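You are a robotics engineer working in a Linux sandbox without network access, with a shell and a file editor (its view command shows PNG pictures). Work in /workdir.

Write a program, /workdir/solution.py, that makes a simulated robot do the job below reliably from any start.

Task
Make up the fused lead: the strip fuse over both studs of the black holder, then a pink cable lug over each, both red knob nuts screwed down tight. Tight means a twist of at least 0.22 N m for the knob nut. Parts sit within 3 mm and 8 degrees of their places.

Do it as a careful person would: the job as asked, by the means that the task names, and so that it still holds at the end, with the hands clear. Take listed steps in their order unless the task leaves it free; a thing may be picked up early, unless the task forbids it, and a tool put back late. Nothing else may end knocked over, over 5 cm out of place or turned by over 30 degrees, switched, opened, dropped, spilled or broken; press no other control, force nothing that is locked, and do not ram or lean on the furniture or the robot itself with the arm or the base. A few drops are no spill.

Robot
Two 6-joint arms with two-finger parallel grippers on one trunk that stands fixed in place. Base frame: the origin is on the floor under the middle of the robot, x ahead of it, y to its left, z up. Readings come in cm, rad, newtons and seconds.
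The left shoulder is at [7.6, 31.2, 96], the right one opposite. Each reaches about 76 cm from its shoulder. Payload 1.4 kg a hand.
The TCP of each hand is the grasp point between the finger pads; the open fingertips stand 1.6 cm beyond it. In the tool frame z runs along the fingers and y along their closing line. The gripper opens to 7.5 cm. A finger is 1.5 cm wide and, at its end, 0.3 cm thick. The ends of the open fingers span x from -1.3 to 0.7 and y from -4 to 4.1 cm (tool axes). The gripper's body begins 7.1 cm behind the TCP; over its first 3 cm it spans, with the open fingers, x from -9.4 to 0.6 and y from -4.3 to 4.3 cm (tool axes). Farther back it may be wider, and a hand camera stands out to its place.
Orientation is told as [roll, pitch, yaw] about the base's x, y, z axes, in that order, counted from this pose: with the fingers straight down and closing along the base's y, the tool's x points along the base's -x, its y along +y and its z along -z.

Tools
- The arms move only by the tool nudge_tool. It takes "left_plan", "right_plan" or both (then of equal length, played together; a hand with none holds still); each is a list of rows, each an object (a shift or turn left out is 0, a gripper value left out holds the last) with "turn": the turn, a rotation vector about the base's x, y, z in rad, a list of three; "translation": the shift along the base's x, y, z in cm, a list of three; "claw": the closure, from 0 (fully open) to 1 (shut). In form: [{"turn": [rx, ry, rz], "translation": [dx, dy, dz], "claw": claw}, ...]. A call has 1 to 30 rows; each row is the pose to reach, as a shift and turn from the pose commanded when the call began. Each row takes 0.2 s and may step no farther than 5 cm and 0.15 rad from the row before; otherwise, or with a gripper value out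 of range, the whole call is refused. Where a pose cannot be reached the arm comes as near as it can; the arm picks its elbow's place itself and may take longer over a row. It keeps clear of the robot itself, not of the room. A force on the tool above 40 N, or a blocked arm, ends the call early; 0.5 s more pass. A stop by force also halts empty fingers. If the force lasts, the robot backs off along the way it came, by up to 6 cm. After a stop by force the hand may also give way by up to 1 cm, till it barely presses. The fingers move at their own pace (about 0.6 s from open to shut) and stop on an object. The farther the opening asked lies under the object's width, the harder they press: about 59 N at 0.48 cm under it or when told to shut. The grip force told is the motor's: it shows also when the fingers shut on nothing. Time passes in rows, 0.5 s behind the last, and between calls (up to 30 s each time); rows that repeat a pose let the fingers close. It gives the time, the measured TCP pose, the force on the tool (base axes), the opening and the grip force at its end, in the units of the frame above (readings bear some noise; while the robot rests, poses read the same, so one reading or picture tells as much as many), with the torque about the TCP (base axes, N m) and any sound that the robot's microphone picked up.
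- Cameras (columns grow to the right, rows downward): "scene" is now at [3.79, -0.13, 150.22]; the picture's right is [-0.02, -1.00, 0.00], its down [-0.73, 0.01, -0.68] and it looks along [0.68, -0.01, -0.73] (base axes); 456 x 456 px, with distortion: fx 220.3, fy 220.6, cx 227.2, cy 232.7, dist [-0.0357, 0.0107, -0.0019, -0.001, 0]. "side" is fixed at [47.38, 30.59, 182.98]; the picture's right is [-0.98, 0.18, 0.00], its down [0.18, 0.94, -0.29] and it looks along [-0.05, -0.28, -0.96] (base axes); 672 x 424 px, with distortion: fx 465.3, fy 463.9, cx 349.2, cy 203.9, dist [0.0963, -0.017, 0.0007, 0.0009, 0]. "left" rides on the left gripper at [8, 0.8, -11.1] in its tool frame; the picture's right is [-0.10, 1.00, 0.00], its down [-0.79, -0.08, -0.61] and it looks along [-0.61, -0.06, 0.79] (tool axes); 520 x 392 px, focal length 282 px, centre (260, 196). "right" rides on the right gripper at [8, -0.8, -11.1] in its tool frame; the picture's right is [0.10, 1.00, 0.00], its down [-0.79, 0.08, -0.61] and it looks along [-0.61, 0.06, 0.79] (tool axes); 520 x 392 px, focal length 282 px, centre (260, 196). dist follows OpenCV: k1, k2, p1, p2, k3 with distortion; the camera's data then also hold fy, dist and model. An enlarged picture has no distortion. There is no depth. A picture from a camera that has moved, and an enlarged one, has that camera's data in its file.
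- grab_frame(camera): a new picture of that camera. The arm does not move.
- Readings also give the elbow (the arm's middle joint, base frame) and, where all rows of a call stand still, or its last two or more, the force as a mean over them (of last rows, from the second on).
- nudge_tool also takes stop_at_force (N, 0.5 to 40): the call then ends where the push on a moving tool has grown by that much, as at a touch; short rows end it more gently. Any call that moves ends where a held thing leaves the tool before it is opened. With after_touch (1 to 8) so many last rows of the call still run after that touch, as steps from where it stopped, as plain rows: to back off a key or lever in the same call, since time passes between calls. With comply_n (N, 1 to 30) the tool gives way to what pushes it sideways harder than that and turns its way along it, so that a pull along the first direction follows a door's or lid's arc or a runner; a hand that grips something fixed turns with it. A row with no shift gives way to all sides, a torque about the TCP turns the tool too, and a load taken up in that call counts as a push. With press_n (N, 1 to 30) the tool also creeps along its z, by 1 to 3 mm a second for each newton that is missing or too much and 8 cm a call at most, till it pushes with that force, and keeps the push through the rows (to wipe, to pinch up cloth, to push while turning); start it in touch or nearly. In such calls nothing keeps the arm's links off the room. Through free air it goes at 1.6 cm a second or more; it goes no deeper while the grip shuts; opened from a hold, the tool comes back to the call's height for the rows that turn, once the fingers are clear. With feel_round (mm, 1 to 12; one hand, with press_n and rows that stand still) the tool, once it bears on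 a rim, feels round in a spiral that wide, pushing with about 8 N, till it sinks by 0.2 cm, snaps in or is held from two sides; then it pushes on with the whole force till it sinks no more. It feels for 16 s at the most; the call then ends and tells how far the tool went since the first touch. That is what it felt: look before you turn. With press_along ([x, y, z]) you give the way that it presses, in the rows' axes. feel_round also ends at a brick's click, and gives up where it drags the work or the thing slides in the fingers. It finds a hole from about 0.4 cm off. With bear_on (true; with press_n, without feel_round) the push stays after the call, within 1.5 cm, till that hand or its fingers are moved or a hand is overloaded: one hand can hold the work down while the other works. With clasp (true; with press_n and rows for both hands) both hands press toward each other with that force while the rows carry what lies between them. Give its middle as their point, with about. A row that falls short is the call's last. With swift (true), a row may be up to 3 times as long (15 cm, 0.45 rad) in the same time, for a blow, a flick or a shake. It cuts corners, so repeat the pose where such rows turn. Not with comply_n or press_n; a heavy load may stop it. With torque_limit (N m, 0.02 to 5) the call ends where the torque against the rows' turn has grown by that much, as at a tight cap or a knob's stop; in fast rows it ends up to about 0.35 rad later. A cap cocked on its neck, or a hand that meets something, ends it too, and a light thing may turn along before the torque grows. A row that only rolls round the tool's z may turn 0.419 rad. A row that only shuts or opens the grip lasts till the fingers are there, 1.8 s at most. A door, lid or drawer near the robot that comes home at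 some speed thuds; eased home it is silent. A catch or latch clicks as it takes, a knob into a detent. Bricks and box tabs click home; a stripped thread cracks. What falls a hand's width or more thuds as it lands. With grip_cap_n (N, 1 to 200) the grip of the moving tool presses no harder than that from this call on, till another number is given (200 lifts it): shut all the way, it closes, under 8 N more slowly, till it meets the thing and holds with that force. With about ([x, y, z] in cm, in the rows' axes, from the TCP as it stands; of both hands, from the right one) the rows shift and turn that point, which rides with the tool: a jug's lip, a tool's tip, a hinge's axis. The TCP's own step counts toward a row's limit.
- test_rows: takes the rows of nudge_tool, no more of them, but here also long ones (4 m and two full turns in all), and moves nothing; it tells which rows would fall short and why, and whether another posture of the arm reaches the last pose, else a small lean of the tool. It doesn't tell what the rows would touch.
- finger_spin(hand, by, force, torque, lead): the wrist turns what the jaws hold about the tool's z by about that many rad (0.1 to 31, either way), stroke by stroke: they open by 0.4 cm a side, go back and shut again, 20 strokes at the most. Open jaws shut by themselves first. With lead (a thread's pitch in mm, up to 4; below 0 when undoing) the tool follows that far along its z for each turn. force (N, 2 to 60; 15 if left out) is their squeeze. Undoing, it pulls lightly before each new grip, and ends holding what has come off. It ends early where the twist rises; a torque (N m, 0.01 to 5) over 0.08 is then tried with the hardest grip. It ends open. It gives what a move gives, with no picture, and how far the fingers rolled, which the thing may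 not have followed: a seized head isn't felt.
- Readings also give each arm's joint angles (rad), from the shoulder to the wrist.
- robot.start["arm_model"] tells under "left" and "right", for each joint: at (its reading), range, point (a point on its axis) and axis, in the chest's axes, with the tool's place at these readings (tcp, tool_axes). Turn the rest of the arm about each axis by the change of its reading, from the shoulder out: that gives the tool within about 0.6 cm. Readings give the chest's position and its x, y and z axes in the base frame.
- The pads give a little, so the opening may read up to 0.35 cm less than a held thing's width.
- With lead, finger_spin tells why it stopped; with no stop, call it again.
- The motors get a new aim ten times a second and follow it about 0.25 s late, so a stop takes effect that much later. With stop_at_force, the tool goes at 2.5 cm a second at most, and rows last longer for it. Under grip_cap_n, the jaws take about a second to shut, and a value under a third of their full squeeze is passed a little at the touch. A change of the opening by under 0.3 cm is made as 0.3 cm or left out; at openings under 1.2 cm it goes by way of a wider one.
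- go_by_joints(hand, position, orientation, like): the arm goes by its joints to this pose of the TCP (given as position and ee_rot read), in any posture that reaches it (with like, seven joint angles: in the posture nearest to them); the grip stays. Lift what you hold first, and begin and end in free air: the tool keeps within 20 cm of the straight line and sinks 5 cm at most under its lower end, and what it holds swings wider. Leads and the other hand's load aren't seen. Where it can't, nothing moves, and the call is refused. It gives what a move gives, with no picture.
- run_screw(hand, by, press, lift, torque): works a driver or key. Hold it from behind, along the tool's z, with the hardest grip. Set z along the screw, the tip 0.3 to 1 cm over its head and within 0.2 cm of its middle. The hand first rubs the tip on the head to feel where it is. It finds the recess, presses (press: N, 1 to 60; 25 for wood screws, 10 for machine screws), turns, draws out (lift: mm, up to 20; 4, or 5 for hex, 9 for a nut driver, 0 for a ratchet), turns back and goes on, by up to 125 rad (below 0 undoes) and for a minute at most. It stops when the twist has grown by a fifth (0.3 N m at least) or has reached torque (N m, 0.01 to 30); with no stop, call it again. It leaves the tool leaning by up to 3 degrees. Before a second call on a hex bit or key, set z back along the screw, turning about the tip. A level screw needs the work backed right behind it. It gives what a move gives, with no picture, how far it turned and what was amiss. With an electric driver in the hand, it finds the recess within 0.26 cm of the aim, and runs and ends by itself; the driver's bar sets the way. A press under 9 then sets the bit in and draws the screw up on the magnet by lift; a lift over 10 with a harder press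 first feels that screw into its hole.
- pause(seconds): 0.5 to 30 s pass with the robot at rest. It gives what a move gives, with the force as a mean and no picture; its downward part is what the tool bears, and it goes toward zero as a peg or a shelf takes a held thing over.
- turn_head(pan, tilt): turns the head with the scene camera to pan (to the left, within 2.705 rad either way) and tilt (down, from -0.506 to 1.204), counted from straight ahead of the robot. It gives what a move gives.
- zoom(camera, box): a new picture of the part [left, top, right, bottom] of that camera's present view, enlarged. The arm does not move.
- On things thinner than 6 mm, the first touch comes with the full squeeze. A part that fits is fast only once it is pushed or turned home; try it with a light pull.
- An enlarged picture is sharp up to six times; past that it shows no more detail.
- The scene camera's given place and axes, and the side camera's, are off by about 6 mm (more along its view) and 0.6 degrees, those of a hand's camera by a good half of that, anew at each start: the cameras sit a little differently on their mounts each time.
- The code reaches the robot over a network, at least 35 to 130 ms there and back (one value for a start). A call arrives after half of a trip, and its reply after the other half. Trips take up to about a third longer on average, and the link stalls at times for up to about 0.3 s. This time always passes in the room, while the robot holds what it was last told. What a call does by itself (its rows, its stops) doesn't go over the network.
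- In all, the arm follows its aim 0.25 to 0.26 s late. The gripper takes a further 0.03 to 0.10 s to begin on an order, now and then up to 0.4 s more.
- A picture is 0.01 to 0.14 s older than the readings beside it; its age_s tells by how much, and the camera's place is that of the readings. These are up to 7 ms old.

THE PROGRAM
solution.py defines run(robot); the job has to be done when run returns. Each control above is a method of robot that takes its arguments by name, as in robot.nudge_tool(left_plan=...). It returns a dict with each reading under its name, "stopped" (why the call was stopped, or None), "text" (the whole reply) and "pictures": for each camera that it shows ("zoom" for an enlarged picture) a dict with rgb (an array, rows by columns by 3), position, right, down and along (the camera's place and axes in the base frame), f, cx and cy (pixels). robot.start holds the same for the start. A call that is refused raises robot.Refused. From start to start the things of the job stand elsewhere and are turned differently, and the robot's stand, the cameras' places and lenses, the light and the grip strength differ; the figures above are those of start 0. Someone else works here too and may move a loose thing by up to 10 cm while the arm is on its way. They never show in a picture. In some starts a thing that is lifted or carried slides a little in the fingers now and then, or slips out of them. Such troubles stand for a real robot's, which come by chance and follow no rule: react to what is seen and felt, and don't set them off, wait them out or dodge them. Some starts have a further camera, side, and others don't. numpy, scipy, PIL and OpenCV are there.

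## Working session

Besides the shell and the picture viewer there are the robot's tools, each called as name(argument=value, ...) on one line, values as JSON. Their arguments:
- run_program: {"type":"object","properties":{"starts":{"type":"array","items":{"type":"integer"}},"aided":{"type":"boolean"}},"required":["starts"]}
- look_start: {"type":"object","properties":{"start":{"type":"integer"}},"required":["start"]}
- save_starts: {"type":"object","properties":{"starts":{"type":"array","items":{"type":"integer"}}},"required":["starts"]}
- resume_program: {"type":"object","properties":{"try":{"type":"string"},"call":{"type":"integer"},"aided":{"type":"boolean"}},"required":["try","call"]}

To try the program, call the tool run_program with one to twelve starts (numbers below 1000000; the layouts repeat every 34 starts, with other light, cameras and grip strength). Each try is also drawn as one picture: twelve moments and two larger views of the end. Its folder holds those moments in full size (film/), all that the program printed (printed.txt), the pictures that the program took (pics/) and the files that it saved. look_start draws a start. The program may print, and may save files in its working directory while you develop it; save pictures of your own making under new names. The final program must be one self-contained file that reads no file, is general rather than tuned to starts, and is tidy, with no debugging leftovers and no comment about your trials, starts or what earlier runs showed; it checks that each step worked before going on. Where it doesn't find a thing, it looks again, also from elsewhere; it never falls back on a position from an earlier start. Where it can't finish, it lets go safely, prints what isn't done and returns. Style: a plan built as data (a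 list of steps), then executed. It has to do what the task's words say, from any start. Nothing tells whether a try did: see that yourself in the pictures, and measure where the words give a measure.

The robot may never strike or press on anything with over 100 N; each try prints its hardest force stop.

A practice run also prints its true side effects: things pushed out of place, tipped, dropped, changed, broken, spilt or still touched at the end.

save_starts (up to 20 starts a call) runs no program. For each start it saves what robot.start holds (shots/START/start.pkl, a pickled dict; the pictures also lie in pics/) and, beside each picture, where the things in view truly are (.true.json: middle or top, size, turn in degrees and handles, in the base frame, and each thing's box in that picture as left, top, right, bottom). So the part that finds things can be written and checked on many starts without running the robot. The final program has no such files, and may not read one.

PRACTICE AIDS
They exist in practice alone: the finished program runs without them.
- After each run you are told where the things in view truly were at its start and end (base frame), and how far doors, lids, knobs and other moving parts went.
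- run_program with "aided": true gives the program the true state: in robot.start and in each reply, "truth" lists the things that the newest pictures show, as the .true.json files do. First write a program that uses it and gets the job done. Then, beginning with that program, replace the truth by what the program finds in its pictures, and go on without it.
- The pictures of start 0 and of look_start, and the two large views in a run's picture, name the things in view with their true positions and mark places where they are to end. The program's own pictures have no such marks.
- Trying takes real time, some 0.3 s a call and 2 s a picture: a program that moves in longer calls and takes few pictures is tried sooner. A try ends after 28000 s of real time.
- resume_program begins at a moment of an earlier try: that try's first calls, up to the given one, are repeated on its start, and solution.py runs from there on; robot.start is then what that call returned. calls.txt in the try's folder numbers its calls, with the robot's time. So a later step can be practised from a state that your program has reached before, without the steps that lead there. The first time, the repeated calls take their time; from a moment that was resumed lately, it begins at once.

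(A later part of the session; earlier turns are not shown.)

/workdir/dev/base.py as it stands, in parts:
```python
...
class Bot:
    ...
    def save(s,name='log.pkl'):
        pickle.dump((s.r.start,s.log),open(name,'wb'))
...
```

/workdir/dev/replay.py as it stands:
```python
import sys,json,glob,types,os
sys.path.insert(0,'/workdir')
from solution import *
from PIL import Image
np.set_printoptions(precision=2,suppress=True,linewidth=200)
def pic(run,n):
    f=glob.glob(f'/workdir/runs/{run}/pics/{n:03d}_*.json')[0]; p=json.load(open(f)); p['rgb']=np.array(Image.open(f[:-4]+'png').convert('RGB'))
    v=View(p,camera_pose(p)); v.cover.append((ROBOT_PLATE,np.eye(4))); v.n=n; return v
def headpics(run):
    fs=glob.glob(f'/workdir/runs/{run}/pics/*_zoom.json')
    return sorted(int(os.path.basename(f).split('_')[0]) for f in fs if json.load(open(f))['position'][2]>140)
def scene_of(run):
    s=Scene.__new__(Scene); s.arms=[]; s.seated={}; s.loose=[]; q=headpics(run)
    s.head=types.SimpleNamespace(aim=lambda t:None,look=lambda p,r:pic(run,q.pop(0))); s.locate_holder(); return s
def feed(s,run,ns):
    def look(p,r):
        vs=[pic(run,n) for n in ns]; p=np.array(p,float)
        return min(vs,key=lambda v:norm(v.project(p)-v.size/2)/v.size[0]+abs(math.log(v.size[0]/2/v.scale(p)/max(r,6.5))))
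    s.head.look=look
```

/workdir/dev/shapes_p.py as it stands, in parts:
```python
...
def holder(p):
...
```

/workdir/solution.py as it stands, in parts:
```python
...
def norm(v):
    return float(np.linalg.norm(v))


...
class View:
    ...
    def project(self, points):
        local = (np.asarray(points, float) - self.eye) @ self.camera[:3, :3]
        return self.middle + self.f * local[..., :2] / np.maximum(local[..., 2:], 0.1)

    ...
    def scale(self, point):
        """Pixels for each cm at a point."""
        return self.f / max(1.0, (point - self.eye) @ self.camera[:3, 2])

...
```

run_program(starts=[647,649,652,655,656,658,661,664,667,670,673,677])

```text
start 647: the program ran to its end; ended at 1592 s after 773 calls; force stops 0; side effects: none; picture: runs/059_start647/film.png
truly, at the start (base frame, cm): strip fuse middle [44.5, -27.0, 80.9], turned -90.0 degrees; crimped ring lug middle [39.4, 12.6, 80.0], turned 71.0 degrees; crimped ring lug middle [47.2, 6.0, 80.0], turned -128.0 degrees; knob nut middle [22.6, -8.5, 79.3], turned 94.0 degrees; knob nut middle [51.5, 18.9, 79.3], turned -93.0 degrees; fused lead pallet middle [37.0, -8.0, 79.1], turned -90.0 degrees; strip fuse holder middle [42.5, -8.0, 81.3], turned -90.0 degrees; short power cable middle [38.1, 1.2, 79.9]; short power cable middle [43.1, 23.0, 79.8]; screwdriver bit middle [59.5, 27.9, 80.2], turned to -0.0 degrees (shut 0.0, open 360.0); power board middle [64.9, 47.5, 82.0], turned -87.0 degrees; torque ring middle [60.0, 23.8, 80.2], turned to -0.0 degrees (shut -60.0, open 60.0)
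truly, at the end (base frame, cm): strip fuse middle [42.5, -8.0, 82.2], turned -90.0 degrees; crimped ring lug middle [42.5, -3.2, 82.5], turned 92.0 degrees; crimped ring lug middle [42.5, -12.8, 82.5], turned -87.0 degrees; knob nut middle [42.5, -11.0, 83.4], turned -101.0 degrees; knob nut middle [42.5, -5.0, 83.4], turned -79.0 degrees
truly, parts that move: screwdriver bit turns from 0 (shut) to 360 (open) degrees: -0 at the start, -0 to -0 on the way, 0 at the end; torque ring turns from -60 (shut) to 60 (open) degrees: -0 at the start, -0 to -0 on the way, -0 at the end; direction switch slides from 0 (shut) to 9 (open) mm: 0 at the start, 0 to 0 on the way, 0 at the end; screwdriver trigger turns from 0 (shut) to 6 (open) degrees: -0 at the start, -0 to -0 on the way, -0 at the end; air screwdriver bit turns from 0 (shut) to 360 (open) degrees: -0 at the start, -0 to -0 on the way, -0 at the end; air screwdriver lever turns from 0 (shut) to 6 (open) degrees: -0 at the start, -0 to -0 on the way, -0 at the end
The fused lead is made up.

start 649: the program ran to its end; ended at 1433 s after 643 calls; force stops 0; side effects: none; picture: runs/059_start649/film.png
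truly, at the start (base frame, cm): strip fuse middle [54.5, -22.0, 80.9], turned -90.0 degrees; crimped ring lug middle [45.7, 15.4, 80.0], turned -17.0 degrees; crimped ring lug middle [43.9, -20.8, 80.0], turned 104.0 degrees; knob nut middle [55.1, -13.8, 80.6], turned -170.0 degrees; knob nut middle [32.5, 3.5, 79.3], turned 88.0 degrees; short power cable middle [41.1, -10.2, 79.9]; fused lead pallet middle [47.0, -3.0, 79.1], turned -90.0 degrees; strip fuse holder middle [52.5, -3.0, 81.3], turned -90.0 degrees; short power cable middle [56.2, 12.2, 79.9]
truly, at the end (base frame, cm): strip fuse middle [52.6, -3.0, 82.2], turned -90.0 degrees; crimped ring lug middle [52.5, -7.8, 82.5], turned -87.0 degrees; crimped ring lug middle [52.6, 1.8, 82.5], turned 86.0 degrees; knob nut middle [52.5, 0.0, 83.4], turned 148.0 degrees; knob nut middle [52.5, -6.1, 83.4], turned 40.0 degrees
truly, parts that move: direction switch slides from 0 (shut) to 9 (open) mm: 0 at the start, 0 to 0 on the way, 0 at the end; torque ring turns from -60 (shut) to 60 (open) degrees: -0 at the start, -0 to -0 on the way, -0 at the end; screwdriver trigger turns from 0 (shut) to 6 (open) degrees: -0 at the start, -0 to -0 on the way, -0 at the end; screwdriver bit turns from 0 (shut) to 360 (open) degrees: -0 at the start, -0 to -0 on the way, -0 at the end; air screwdriver bit turns from 0 (shut) to 360 (open) degrees: -0 at the start, -0 to -0 on the way, -0 at the end
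The fused lead is made up.

start 652: the program ran to its end; ended at 1311 s after 576 calls; force stops 0; side effects: none; picture: runs/059_start652/film.png
truly, at the start (base frame, cm): strip fuse middle [39.5, -27.0, 80.9], turned -90.0 degrees; crimped ring lug middle [20.1, -12.7, 80.0], turned 4.0 degrees; crimped ring lug middle [44.0, 2.0, 80.0], turned 112.0 degrees; knob nut middle [34.0, 4.7, 80.6], turned -132.0 degrees; knob nut middle [41.0, 19.3, 80.6], turned 150.0 degrees; short power cable middle [30.9, -13.0, 81.1]; fused lead pallet middle [32.0, -8.0, 79.1], turned -90.0 degrees; strip fuse holder middle [37.5, -8.0, 81.3], turned -90.0 degrees; short power cable middle [39.8, 12.2, 79.9]; direction switch middle [56.1, 14.1, 82.6], slid to 0.0 (shut 0.0, open 0.9); electric screwdriver middle [56.5, 13.8, 80.2], turned -83.0 degrees; torque ring middle [55.0, 23.8, 80.2], turned to -0.0 degrees (shut -60.0, open 60.0); screwdriver trigger middle [58.1, 18.7, 80.2], turned to -0.0 degrees (shut 0.0, open 6.0); screwdriver bit middle [54.5, 27.9, 80.2], turned to -0.0 degrees (shut 0.0, open 360.0)
truly, at the end (base frame, cm): strip fuse middle [37.5, -8.0, 82.2], turned -91.0 degrees; crimped ring lug middle [37.5, -3.2, 82.5], turned 89.0 degrees; crimped ring lug middle [37.6, -12.9, 82.5], turned -88.0 degrees; knob nut middle [37.5, -5.0, 83.4], turned 102.0 degrees; knob nut middle [37.5, -11.1, 83.4], turned -162.0 degrees
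truly, parts that move: direction switch slides from 0 (shut) to 9 (open) mm: 0 at the start, 0 to 0 on the way, 0 at the end; torque ring turns from -60 (shut) to 60 (open) degrees: -0 at the start, -0 to -0 on the way, -0 at the end; screwdriver trigger turns from 0 (shut) to 6 (open) degrees: -0 at the start, -0 to -0 on the way, -0 at the end; screwdriver bit turns from 0 (shut) to 360 (open) degrees: -0 at the start, -0 to -0 on the way, -0 at the end; air screwdriver bit turns from 0 (shut) to 360 (open) degrees: -0 at the start, -0 to -0 on the way, -0 at the end
The fused lead is made up.

start 655: the program ran to its end; ended at 1398 s after 652 calls; force stops 0; side effects: none; picture: runs/059_start655/film.png
truly, at the start (base frame, cm): strip fuse middle [44.5, -27.0, 80.9], turned -90.0 degrees; crimped ring lug middle [40.0, 13.5, 80.0], turned 54.0 degrees; crimped ring lug middle [36.8, -33.4, 80.0], turned 113.0 degrees; knob nut middle [48.4, -9.1, 80.6], turned -14.0 degrees; knob nut middle [34.2, 14.7, 80.6], turned 146.0 degrees; short power cable middle [32.5, -23.2, 79.9]; fused lead pallet middle [37.0, -8.0, 79.1], turned -90.0 degrees; strip fuse holder middle [42.5, -8.0, 81.3], turned -90.0 degrees; short power cable middle [46.5, 22.4, 79.8]; screwdriver bit middle [59.5, 27.9, 80.2], turned to -0.0 degrees (shut 0.0, open 360.0); power board middle [64.9, 47.5, 82.0], turned -87.0 degrees; torque ring middle [60.0, 23.8, 80.2], turned to -0.0 degrees (shut -60.0, open 60.0); aluminium chassis plate middle [67.0, 45.5, 82.7], turned -87.0 degrees
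truly, at the end (base frame, cm): strip fuse middle [42.5, -7.9, 82.2], turned -90.0 degrees; crimped ring lug middle [42.5, -12.8, 82.5], turned -88.0 degrees; crimped ring lug middle [42.6, -3.2, 82.5], turned 89.0 degrees; knob nut middle [42.5, -4.9, 83.4], turned -179.0 degrees; knob nut middle [42.5, -11.0, 83.4], turned 176.0 degrees
truly, parts that move: screwdriver bit turns from 0 (shut) to 360 (open) degrees: -0 at the start, -0 to -0 on the way, -0 at the end; torque ring turns from -60 (shut) to 60 (open) degrees: -0 at the start, -0 to -0 on the way, -0 at the end; screwdriver trigger turns from 0 (shut) to 6 (open) degrees: -0 at the start, -0 to -0 on the way, -0 at the end; air screwdriver bit turns from 0 (shut) to 360 (open) degrees: -0 at the start, -0 to -0 on the way, -0 at the end; direction switch slides from 0 (shut) to 9 (open) mm: 0 at the start, 0 to 0 on the way, 0 at the end
The fused lead is made up.

start 656: the program ran to its end; ended at 1568 s after 701 calls; force stops 0; side effects: none; picture: runs/059_start656/film.png
truly, at the start (base frame, cm): strip fuse middle [39.5, -22.0, 80.9], turned -90.0 degrees; crimped ring lug middle [27.7, -4.4, 80.1], turned -2.0 degrees; crimped ring lug middle [42.9, 10.0, 80.0], turned 113.0 degrees; knob nut middle [17.5, -10.8, 79.3], turned 95.0 degrees; knob nut middle [29.7, 11.9, 80.6], turned 153.0 degrees; fused lead pallet middle [32.0, -3.0, 79.1], turned -90.0 degrees; short power cable middle [38.5, 20.1, 79.9]; strip fuse holder middle [37.5, -3.0, 81.3], turned -90.0 degrees; short power cable middle [32.7, -10.8, 79.9]; direction switch middle [56.1, 19.1, 82.6], slid to 0.0 (shut 0.0, open 0.9); electric screwdriver middle [56.5, 18.8, 80.2], turned -83.0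 degrees; torque ring middle [55.0, 28.8, 80.2], turned to -0.0 degrees (shut -60.0, open 60.0); screwdriver cord middle [63.6, -21.8, 78.5]; screwdriver bit middle [54.5, 32.9, 80.2], turned to -0.0 degrees (shut 0.0, open 360.0)
truly, at the end (base frame, cm): strip fuse middle [37.5, -3.0, 82.2], turned -92.0 degrees; crimped ring lug middle [37.4, 1.8, 82.5], turned 93.0 degrees; crimped ring lug middle [37.5, -7.8, 82.5], turned -90.0 degrees; knob nut middle [37.5, -6.0, 83.4], turned -6.0 degrees; knob nut middle [37.5, 0.1, 83.4], turned 10.0 degrees
truly, parts that move: direction switch slides from 0 (shut) to 9 (open) mm: 0 at the start, 0 to 0 on the way, 0 at the end; torque ring turns from -60 (shut) to 60 (open) degrees: -0 at the start, -0 to -0 on the way, -0 at the end; screwdriver bit turns from 0 (shut) to 360 (open) degrees: -0 at the start, -0 to -0 on the way, -0 at the end; air screwdriver bit turns from 0 (shut) to 360 (open) degrees: -0 at the start, -0 to -0 on the way, -0 at the end
Trying to set the left lug straight: the left arm was stopped: stopped in row 1 (left hand): the held thing left the tool; the commanded pose is now the measured one.
The fused lead is made up.

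start 658: the program ran to its end; ended at 1477 s after 676 calls; force stops 0; side effects: none; picture: runs/059_start658/film.png
truly, at the start (base frame, cm): strip fuse middle [39.5, -27.0, 80.9], turned -90.0 degrees; crimped ring lug middle [25.7, 0.4, 80.7], turned -11.0 degrees; crimped ring lug middle [33.3, -30.0, 80.0], turned -39.0 degrees; knob nut middle [41.3, 14.0, 80.6], turned 93.0 degrees; knob nut middle [30.4, -8.1, 80.6], turned -71.0 degrees; short power cable middle [41.9, -36.9, 79.9]; strip fuse holder middle [37.5, -8.0, 81.3], turned -90.0 degrees; fused lead pallet middle [32.0, -8.0, 79.1], turned -90.0 degrees; screwdriver bit middle [54.5, 27.9, 80.2], turned to -0.0 degrees (shut 0.0, open 360.0); torque ring middle [55.0, 23.8, 80.2], turned to -0.0 degrees (shut -60.0, open 60.0); short power cable middle [36.3, 1.3, 80.5]; direction switch middle [56.1, 14.1, 82.6], slid to 0.0 (shut 0.0, open 0.9); screwdriver trigger middle [58.1, 18.7, 80.2], turned to -0.0 degrees (shut 0.0, open 6.0); electric screwdriver middle [56.5, 13.8, 80.2], turned -83.0 degrees; air screwdriver bit middle [60.5, 25.1, 78.8], turned to -0.0 degrees (shut 0.0, open 360.0); aluminium chassis plate middle [62.0, 45.5, 82.7], turned -87.0 degrees
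truly, at the end (base frame, cm): strip fuse middle [37.5, -7.9, 82.2], turned -90.0 degrees; crimped ring lug middle [37.4, -12.7, 82.5], turned -90.0 degrees; crimped ring lug middle [37.6, -3.3, 82.5], turned 87.0 degrees; knob nut middle [37.5, -11.0, 83.4], turned 102.0 degrees; knob nut middle [37.5, -4.9, 83.4], turned 162.0 degrees
truly, parts that move: screwdriver bit turns from 0 (shut) to 360 (open) degrees: -0 at the start, -0 to -0 on the way, 0 at the end; torque ring turns from -60 (shut) to 60 (open) degrees: -0 at the start, -0 to -0 on the way, -0 at the end; direction switch slides from 0 (shut) to 9 (open) mm: 0 at the start, 0 to 0 on the way, 0 at the end; screwdriver trigger turns from 0 (shut) to 6 (open) degrees: -0 at the start, -0 to -0 on the way, -0 at the end; air screwdriver bit turns from 0 (shut) to 360 (open) degrees: -0 at the start, -0 to -0 on the way, -0 at the end
The fused lead is made up.

start 661: the program ran to its end; ended at 1483 s after 664 calls; force stops 0; side effects: none; picture: runs/059_start661/film.png
truly, at the start (base frame, cm): strip fuse middle [49.5, -17.0, 80.9], turned -90.0 degrees; crimped ring lug middle [35.3, 12.4, 80.0], turned 22.0 degrees; crimped ring lug middle [55.9, 13.3, 80.0], turned -166.0 degrees; knob nut middle [52.4, -9.7, 80.6], turned 75.0 degrees; knob nut middle [39.6, 25.0, 80.6], turned -18.0 degrees; short power cable middle [45.5, 16.5, 79.9]; short power cable middle [45.1, 11.1, 79.9]; fused lead pallet middle [42.0, 2.0, 79.1], turned -90.0 degrees; strip fuse holder middle [47.5, 2.0, 81.3], turned -90.0 degrees; direction switch middle [66.1, 24.1, 82.6], slid to 0.0 (shut 0.0, open 0.9); electric screwdriver middle [66.5, 23.8, 80.2], turned -83.0 degrees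; torque ring middle [65.0, 33.8, 80.2], turned to -0.0 degrees (shut -60.0, open 60.0)
truly, at the end (base frame, cm): strip fuse middle [47.5, 2.0, 82.2], turned -92.0 degrees; crimped ring lug middle [47.5, 6.8, 82.5], turned 91.0 degrees; crimped ring lug middle [47.6, -2.8, 82.5], turned -89.0 degrees; knob nut middle [47.5, -1.0, 83.4], turned 99.0 degrees; knob nut middle [47.5, 5.1, 83.4], turned -25.0 degrees
truly, parts that move: direction switch slides from 0 (shut) to 9 (open) mm: 0 at the start, 0 to 0 on the way, 0 at the end; torque ring turns from -60 (shut) to 60 (open) degrees: -0 at the start, -0 to -0 on the way, -0 at the end; screwdriver trigger turns from 0 (shut) to 6 (open) degrees: -0 at the start, -0 to -0 on the way, -0 at the end; screwdriver bit turns from 0 (shut) to 360 (open) degrees: -0 at the start, -0 to -0 on the way, 0 at the end; air screwdriver bit turns from 0 (shut) to 360 (open) degrees: -0 at the start, -0 to -0 on the way, -0 at the end
The fused lead is made up.

start 664: the program ran to its end; ended at 1361 s after 600 calls; force stops 0; side effects: none; picture: runs/059_start664/film.png
truly, at the start (base frame, cm): strip fuse middle [39.5, -17.0, 80.9], turned -90.0 degrees; crimped ring lug middle [30.3, 2.0, 80.1], turned 55.0 degrees; crimped ring lug middle [33.2, 27.6, 80.2], turned 126.0 degrees; knob nut middle [31.8, -6.0, 80.6], turned -85.0 degrees; knob nut middle [25.5, 15.0, 80.6], turned -16.0 degrees; short power cable middle [30.1, 10.4, 79.9]; fused lead pallet middle [32.0, 2.0, 79.1], turned -90.0 degrees; strip fuse holder middle [37.5, 2.0, 81.3], turned -90.0 degrees; short power cable middle [26.7, 36.5, 79.2]; direction switch middle [56.1, 24.1, 82.6], slid to 0.0 (shut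 0.0, open 0.9); electric screwdriver middle [56.5, 23.8, 80.2], turned -83.0 degrees; torque ring middle [55.0, 33.8, 80.2], turned to -0.0 degrees (shut -60.0, open 60.0); screwdriver trigger middle [58.1, 28.7, 80.2], turned to -0.0 degrees (shut 0.0, open 6.0); screwdriver bit middle [54.5, 37.9, 80.2], turned to -0.0 degrees (shut 0.0, open 360.0); air screwdriver bit middle [60.5, 35.1, 78.8], turned to -0.0 degrees (shut 0.0, open 360.0); screwdriver cord middle [63.6, -16.8, 78.5]
truly, at the end (base frame, cm): strip fuse middle [37.5, 2.0, 82.2], turned -92.0 degrees; crimped ring lug middle [37.5, 6.7, 82.5], turned 92.0 degrees; crimped ring lug middle [37.6, -2.8, 82.5], turned -90.0 degrees; knob nut middle [37.5, -1.1, 83.4], turned -92.0 degrees; knob nut middle [37.5, 5.0, 83.4], turned 29.0 degrees
truly, parts that move: direction switch slides from 0 (shut) to 9 (open) mm: 0 at the start, 0 to 0 on the way, 0 at the end; torque ring turns from -60 (shut) to 60 (open) degrees: -0 at the start, -0 to -0 on the way, -0 at the end; screwdriver trigger turns from 0 (shut) to 6 (open) degrees: -0 at the start, -0 to -0 on the way, -0 at the end; screwdriver bit turns from 0 (shut) to 360 (open) degrees: -0 at the start, -0 to -0 on the way, -0 at the end; air screwdriver bit turns from 0 (shut) to 360 (open) degrees: -0 at the start, -0 to -0 on the way, -0 at the end
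The fused lead is made up.

start 667: the program ran to its end; ended at 1431 s after 697 calls; force stops 0; side effects: none; picture: runs/059_start667/film.png
truly, at the start (base frame, cm): strip fuse middle [54.5, -32.0, 80.9], turned -90.0 degrees; crimped ring lug middle [44.5, 10.4, 80.0], turned -175.0 degrees; crimped ring lug middle [44.8, -5.3, 80.0], turned -141.0 degrees; knob nut middle [51.6, 12.5, 80.6], turned 171.0 degrees; knob nut middle [57.3, 9.7, 80.6], turned 142.0 degrees; short power cable middle [36.3, -12.2, 79.9]; fused lead pallet middle [47.0, -13.0, 79.1], turned -90.0 degrees; strip fuse holder middle [52.5, -13.0, 81.3], turned -90.0 degrees; short power cable middle [33.5, 9.4, 79.8]
truly, at the end (base frame, cm): strip fuse middle [52.5, -13.0, 82.2], turned -91.0 degrees; crimped ring lug middle [52.6, -17.9, 82.5], turned -88.0 degrees; crimped ring lug middle [52.4, -8.2, 82.5], turned 95.0 degrees; knob nut middle [52.5, -10.0, 83.4], turned 162.0 degrees; knob nut middle [52.5, -16.1, 83.4], turned 133.0 degrees
truly, parts that move: direction switch slides from 0 (shut) to 9 (open) mm: 0 at the start, 0 to 0 on the way, 0 at the end; torque ring turns from -60 (shut) to 60 (open) degrees: -0 at the start, -0 to -0 on the way, -0 at the end; screwdriver trigger turns from 0 (shut) to 6 (open) degrees: -0 at the start, -0 to -0 on the way, -0 at the end; screwdriver bit turns from 0 (shut) to 360 (open) degrees: -0 at the start, -0 to -0 on the way, -0 at the end; air screwdriver bit turns from 0 (shut) to 360 (open) degrees: -0 at the start, -0 to -0 on the way, -0 at the end
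The fused lead is made up.

start 670: the program ran to its end; ended at 1431 s after 641 calls; force stops 0; side effects: none; picture: runs/059_start670/film.png
truly, at the start (base frame, cm): strip fuse middle [44.5, -17.0, 80.9], turned -90.0 degrees; crimped ring lug middle [36.7, 3.0, 80.0], turned 90.0 degrees; crimped ring lug middle [32.9, -16.2, 80.0], turned 30.0 degrees; knob nut middle [39.3, 20.5, 80.6], turned -43.0 degrees; knob nut middle [27.1, 5.3, 80.6], turned 32.0 degrees; short power cable middle [36.8, 14.0, 79.9]; fused lead pallet middle [37.0, 2.0, 79.1], turned -90.0 degrees; short power cable middle [42.4, -10.6, 79.9]; strip fuse holder middle [42.5, 2.0, 81.3], turned -90.0 degrees; direction switch middle [61.1, 24.1, 82.6], slid to 0.0 (shut 0.0, open 0.9); electric screwdriver middle [61.5, 23.8, 80.2], turned -83.0 degrees
truly, at the end (base frame, cm): strip fuse middle [42.5, 2.0, 82.2], turned -91.0 degrees; crimped ring lug middle [42.6, 6.8, 82.5], turned 88.0 degrees; crimped ring lug middle [42.5, -2.7, 82.5], turned -89.0 degrees; knob nut middle [42.5, 5.1, 83.4], turned -29.0 degrees; knob nut middle [42.5, -1.0, 83.4], turned -31.0 degrees
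truly, parts that move: direction switch slides from 0 (shut) to 9 (open) mm: 0 at the start, 0 to 0 on the way, 0 at the end; torque ring turns from -60 (shut) to 60 (open) degrees: -0 at the start, -0 to -0 on the way, -0 at the end; screwdriver trigger turns from 0 (shut) to 6 (open) degrees: -0 at the start, -0 to -0 on the way, -0 at the end; screwdriver bit turns from 0 (shut) to 360 (open) degrees: -0 at the start, -0 to -0 on the way, -0 at the end; air screwdriver bit turns from 0 (shut) to 360 (open) degrees: -0 at the start, -0 to -0 on the way, -0 at the end
The fused lead is made up.

start 673: the program ran to its end; ended at 1289 s after 593 calls; force stops 0; side effects: none; picture: runs/059_start673/film.png
truly, at the start (base frame, cm): strip fuse middle [54.5, -27.0, 80.9], turned -90.0 degrees; crimped ring lug middle [46.0, 7.0, 80.1], turned -60.0 degrees; crimped ring lug middle [46.8, -13.7, 80.0], turned -64.0 degrees; knob nut middle [39.8, 9.8, 80.6], turned -85.0 degrees; knob nut middle [37.2, -0.9, 80.6], turned 173.0 degrees; fused lead pallet middle [47.0, -8.0, 79.1], turned -90.0 degrees; short power cable middle [44.5, 0.0, 79.9]; short power cable middle [50.8, -23.9, 79.9]; strip fuse holder middle [52.5, -8.0, 81.3], turned -90.0 degrees
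truly, at the end (base frame, cm): strip fuse middle [52.5, -8.0, 82.2], turned -91.0 degrees; crimped ring lug middle [52.5, -3.2, 82.5], turned 89.0 degrees; crimped ring lug middle [52.5, -12.8, 82.5], turned -89.0 degrees; knob nut middle [52.5, -5.0, 83.4], turned -78.0 degrees; knob nut middle [52.5, -11.1, 83.4], turned 42.0 degrees
truly, parts that move: direction switch slides from 0 (shut) to 9 (open) mm: 0 at the start, 0 to 0 on the way, 0 at the end; torque ring turns from -60 (shut) to 60 (open) degrees: -0 at the start, -0 to -0 on the way, -0 at the end; screwdriver trigger turns from 0 (shut) to 6 (open) degrees: -0 at the start, -0 to -0 on the way, -0 at the end; screwdriver bit turns from 0 (shut) to 360 (open) degrees: -0 at the start, -0 to -0 on the way, -0 at the end; air screwdriver bit turns from 0 (shut) to 360 (open) degrees: -0 at the start, -0 to -0 on the way, -0 at the end
The fused lead is made up.

start 677: the program ran to its end; ended at 1352 s after 595 calls; force stops 0; side effects: none; picture: runs/059_start677/film.png
truly, at the start (base frame, cm): strip fuse middle [44.5, -22.0, 80.9], turned -90.0 degrees; crimped ring lug middle [49.6, 24.0, 80.0], turned -149.0 degrees; crimped ring lug middle [49.5, 1.3, 80.1], turned -62.0 degrees; knob nut middle [33.2, -5.0, 80.6], turned 146.0 degrees; knob nut middle [24.6, 4.5, 80.6], turned 89.0 degrees; short power cable middle [40.2, 18.3, 79.9]; fused lead pallet middle [37.0, -3.0, 79.1], turned -90.0 degrees; strip fuse holder middle [42.5, -3.0, 81.3], turned -90.0 degrees; short power cable middle [54.6, -8.4, 79.3]; electric screwdriver middle [61.5, 18.8, 80.2], turned -83.0 degrees; torque ring middle [60.0, 28.8, 80.2], turned to -0.0 degrees (shut -60.0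, open 60.0); screwdriver trigger middle [63.1, 23.7, 80.2], turned to -0.0 degrees (shut 0.0, open 6.0); screwdriver bit middle [59.5, 32.9, 80.2], turned to -0.0 degrees (shut 0.0, open 360.0)
truly, at the end (base frame, cm): strip fuse middle [42.5, -2.9, 82.2], turned -92.0 degrees; crimped ring lug middle [42.4, 1.8, 82.5], turned 92.0 degrees; crimped ring lug middle [42.5, -7.8, 82.5], turned -90.0 degrees; knob nut middle [42.5, -6.0, 83.4], turned 149.0 degrees; knob nut middle [42.5, 0.1, 83.4], turned 118.0 degrees
truly, parts that move: torque ring turns from -60 (shut) to 60 (open) degrees: -0 at the start, -0 to -0 on the way, -0 at the end; screwdriver trigger turns from 0 (shut) to 6 (open) degrees: -0 at the start, -0 to -0 on the way, -0 at the end; screwdriver bit turns from 0 (shut) to 360 (open) degrees: -0 at the start, -0 to -0 on the way, -0 at the end; air screwdriver bit turns from 0 (shut) to 360 (open) degrees: -0 at the start, -0 to -0 on the way, -0 at the end; direction switch slides from 0 (shut) to 9 (open) mm: 0 at the start, 0 to 0 on the way, 0 at the end
The fused lead is made up.
```

```bash
cd /workdir; cmp solution.py bak/solution_clean_059.py && cmp solution.py runs/059_start677/solution.py && echo same; python3 - <<'E'
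exec(open('/workdir/dev/replay.py').read())
from PIL import ImageDraw
runs=sorted(os.path.basename(d) for d in glob.glob('/workdir/runs/059_*'))
M=Image.new('RGB',(4*330,3*170))
for i,run in enumerate(runs):
    s=scene_of(run); c=s.holder[:3,3]+2*Z
    vs=[pic(run,n) for n in headpics(run)[-8:]]
    v=min([v for v in vs if v.f>800],key=lambda v:norm(v.project(c)-v.size/2))
    im=Image.open(f'/workdir/runs/{run}/pics/{v.n:03d}_zoom.png').convert('RGB'); x,y=v.project(c); k=v.scale(c)
    im=im.crop((int(x-10*k),int(y-5.15*k),int(x+10*k),int(y+5.15*k))).resize((330,170)); ImageDraw.Draw(im).text((3,3),run[9:],fill='yellow')
    M.paste(im,(i%4*330,i//4*170))
M.save('ends_059.png')
E
grep -niE "#.*(trial|start [0-9]|run [0-9]|earlier run|debug|todo)" solution.py; grep -n "print(" solution.py; head -15 solution.py
```

```text
same
2189:            print(f"Trying to {step.name}: {trouble}.")
2195:    print("Not done: " + "; ".join(step.name for step in undone) + "." if undone else "The fused lead is made up.")
"""Makes up the fused lead: strip fuse, two cable lugs, two knob nuts.

Lengths are in cm, angles in rad; poses are 4 x 4 matrices in the base frame.
"""
import itertools
import math
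from collections import Counter
from contextlib import contextmanager, suppress
from dataclasses import dataclass, field

import cv2
import numpy as np
from scipy.spatial import ConvexHull
from scipy.spatial.transform import Rotation
```

View /workdir/ends_059.png

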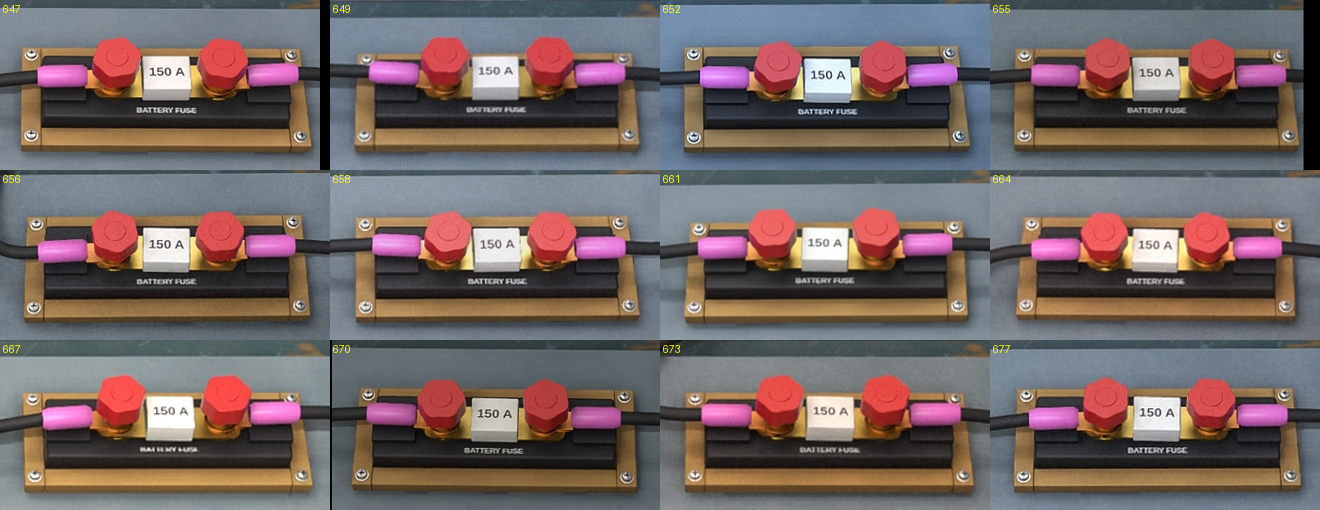

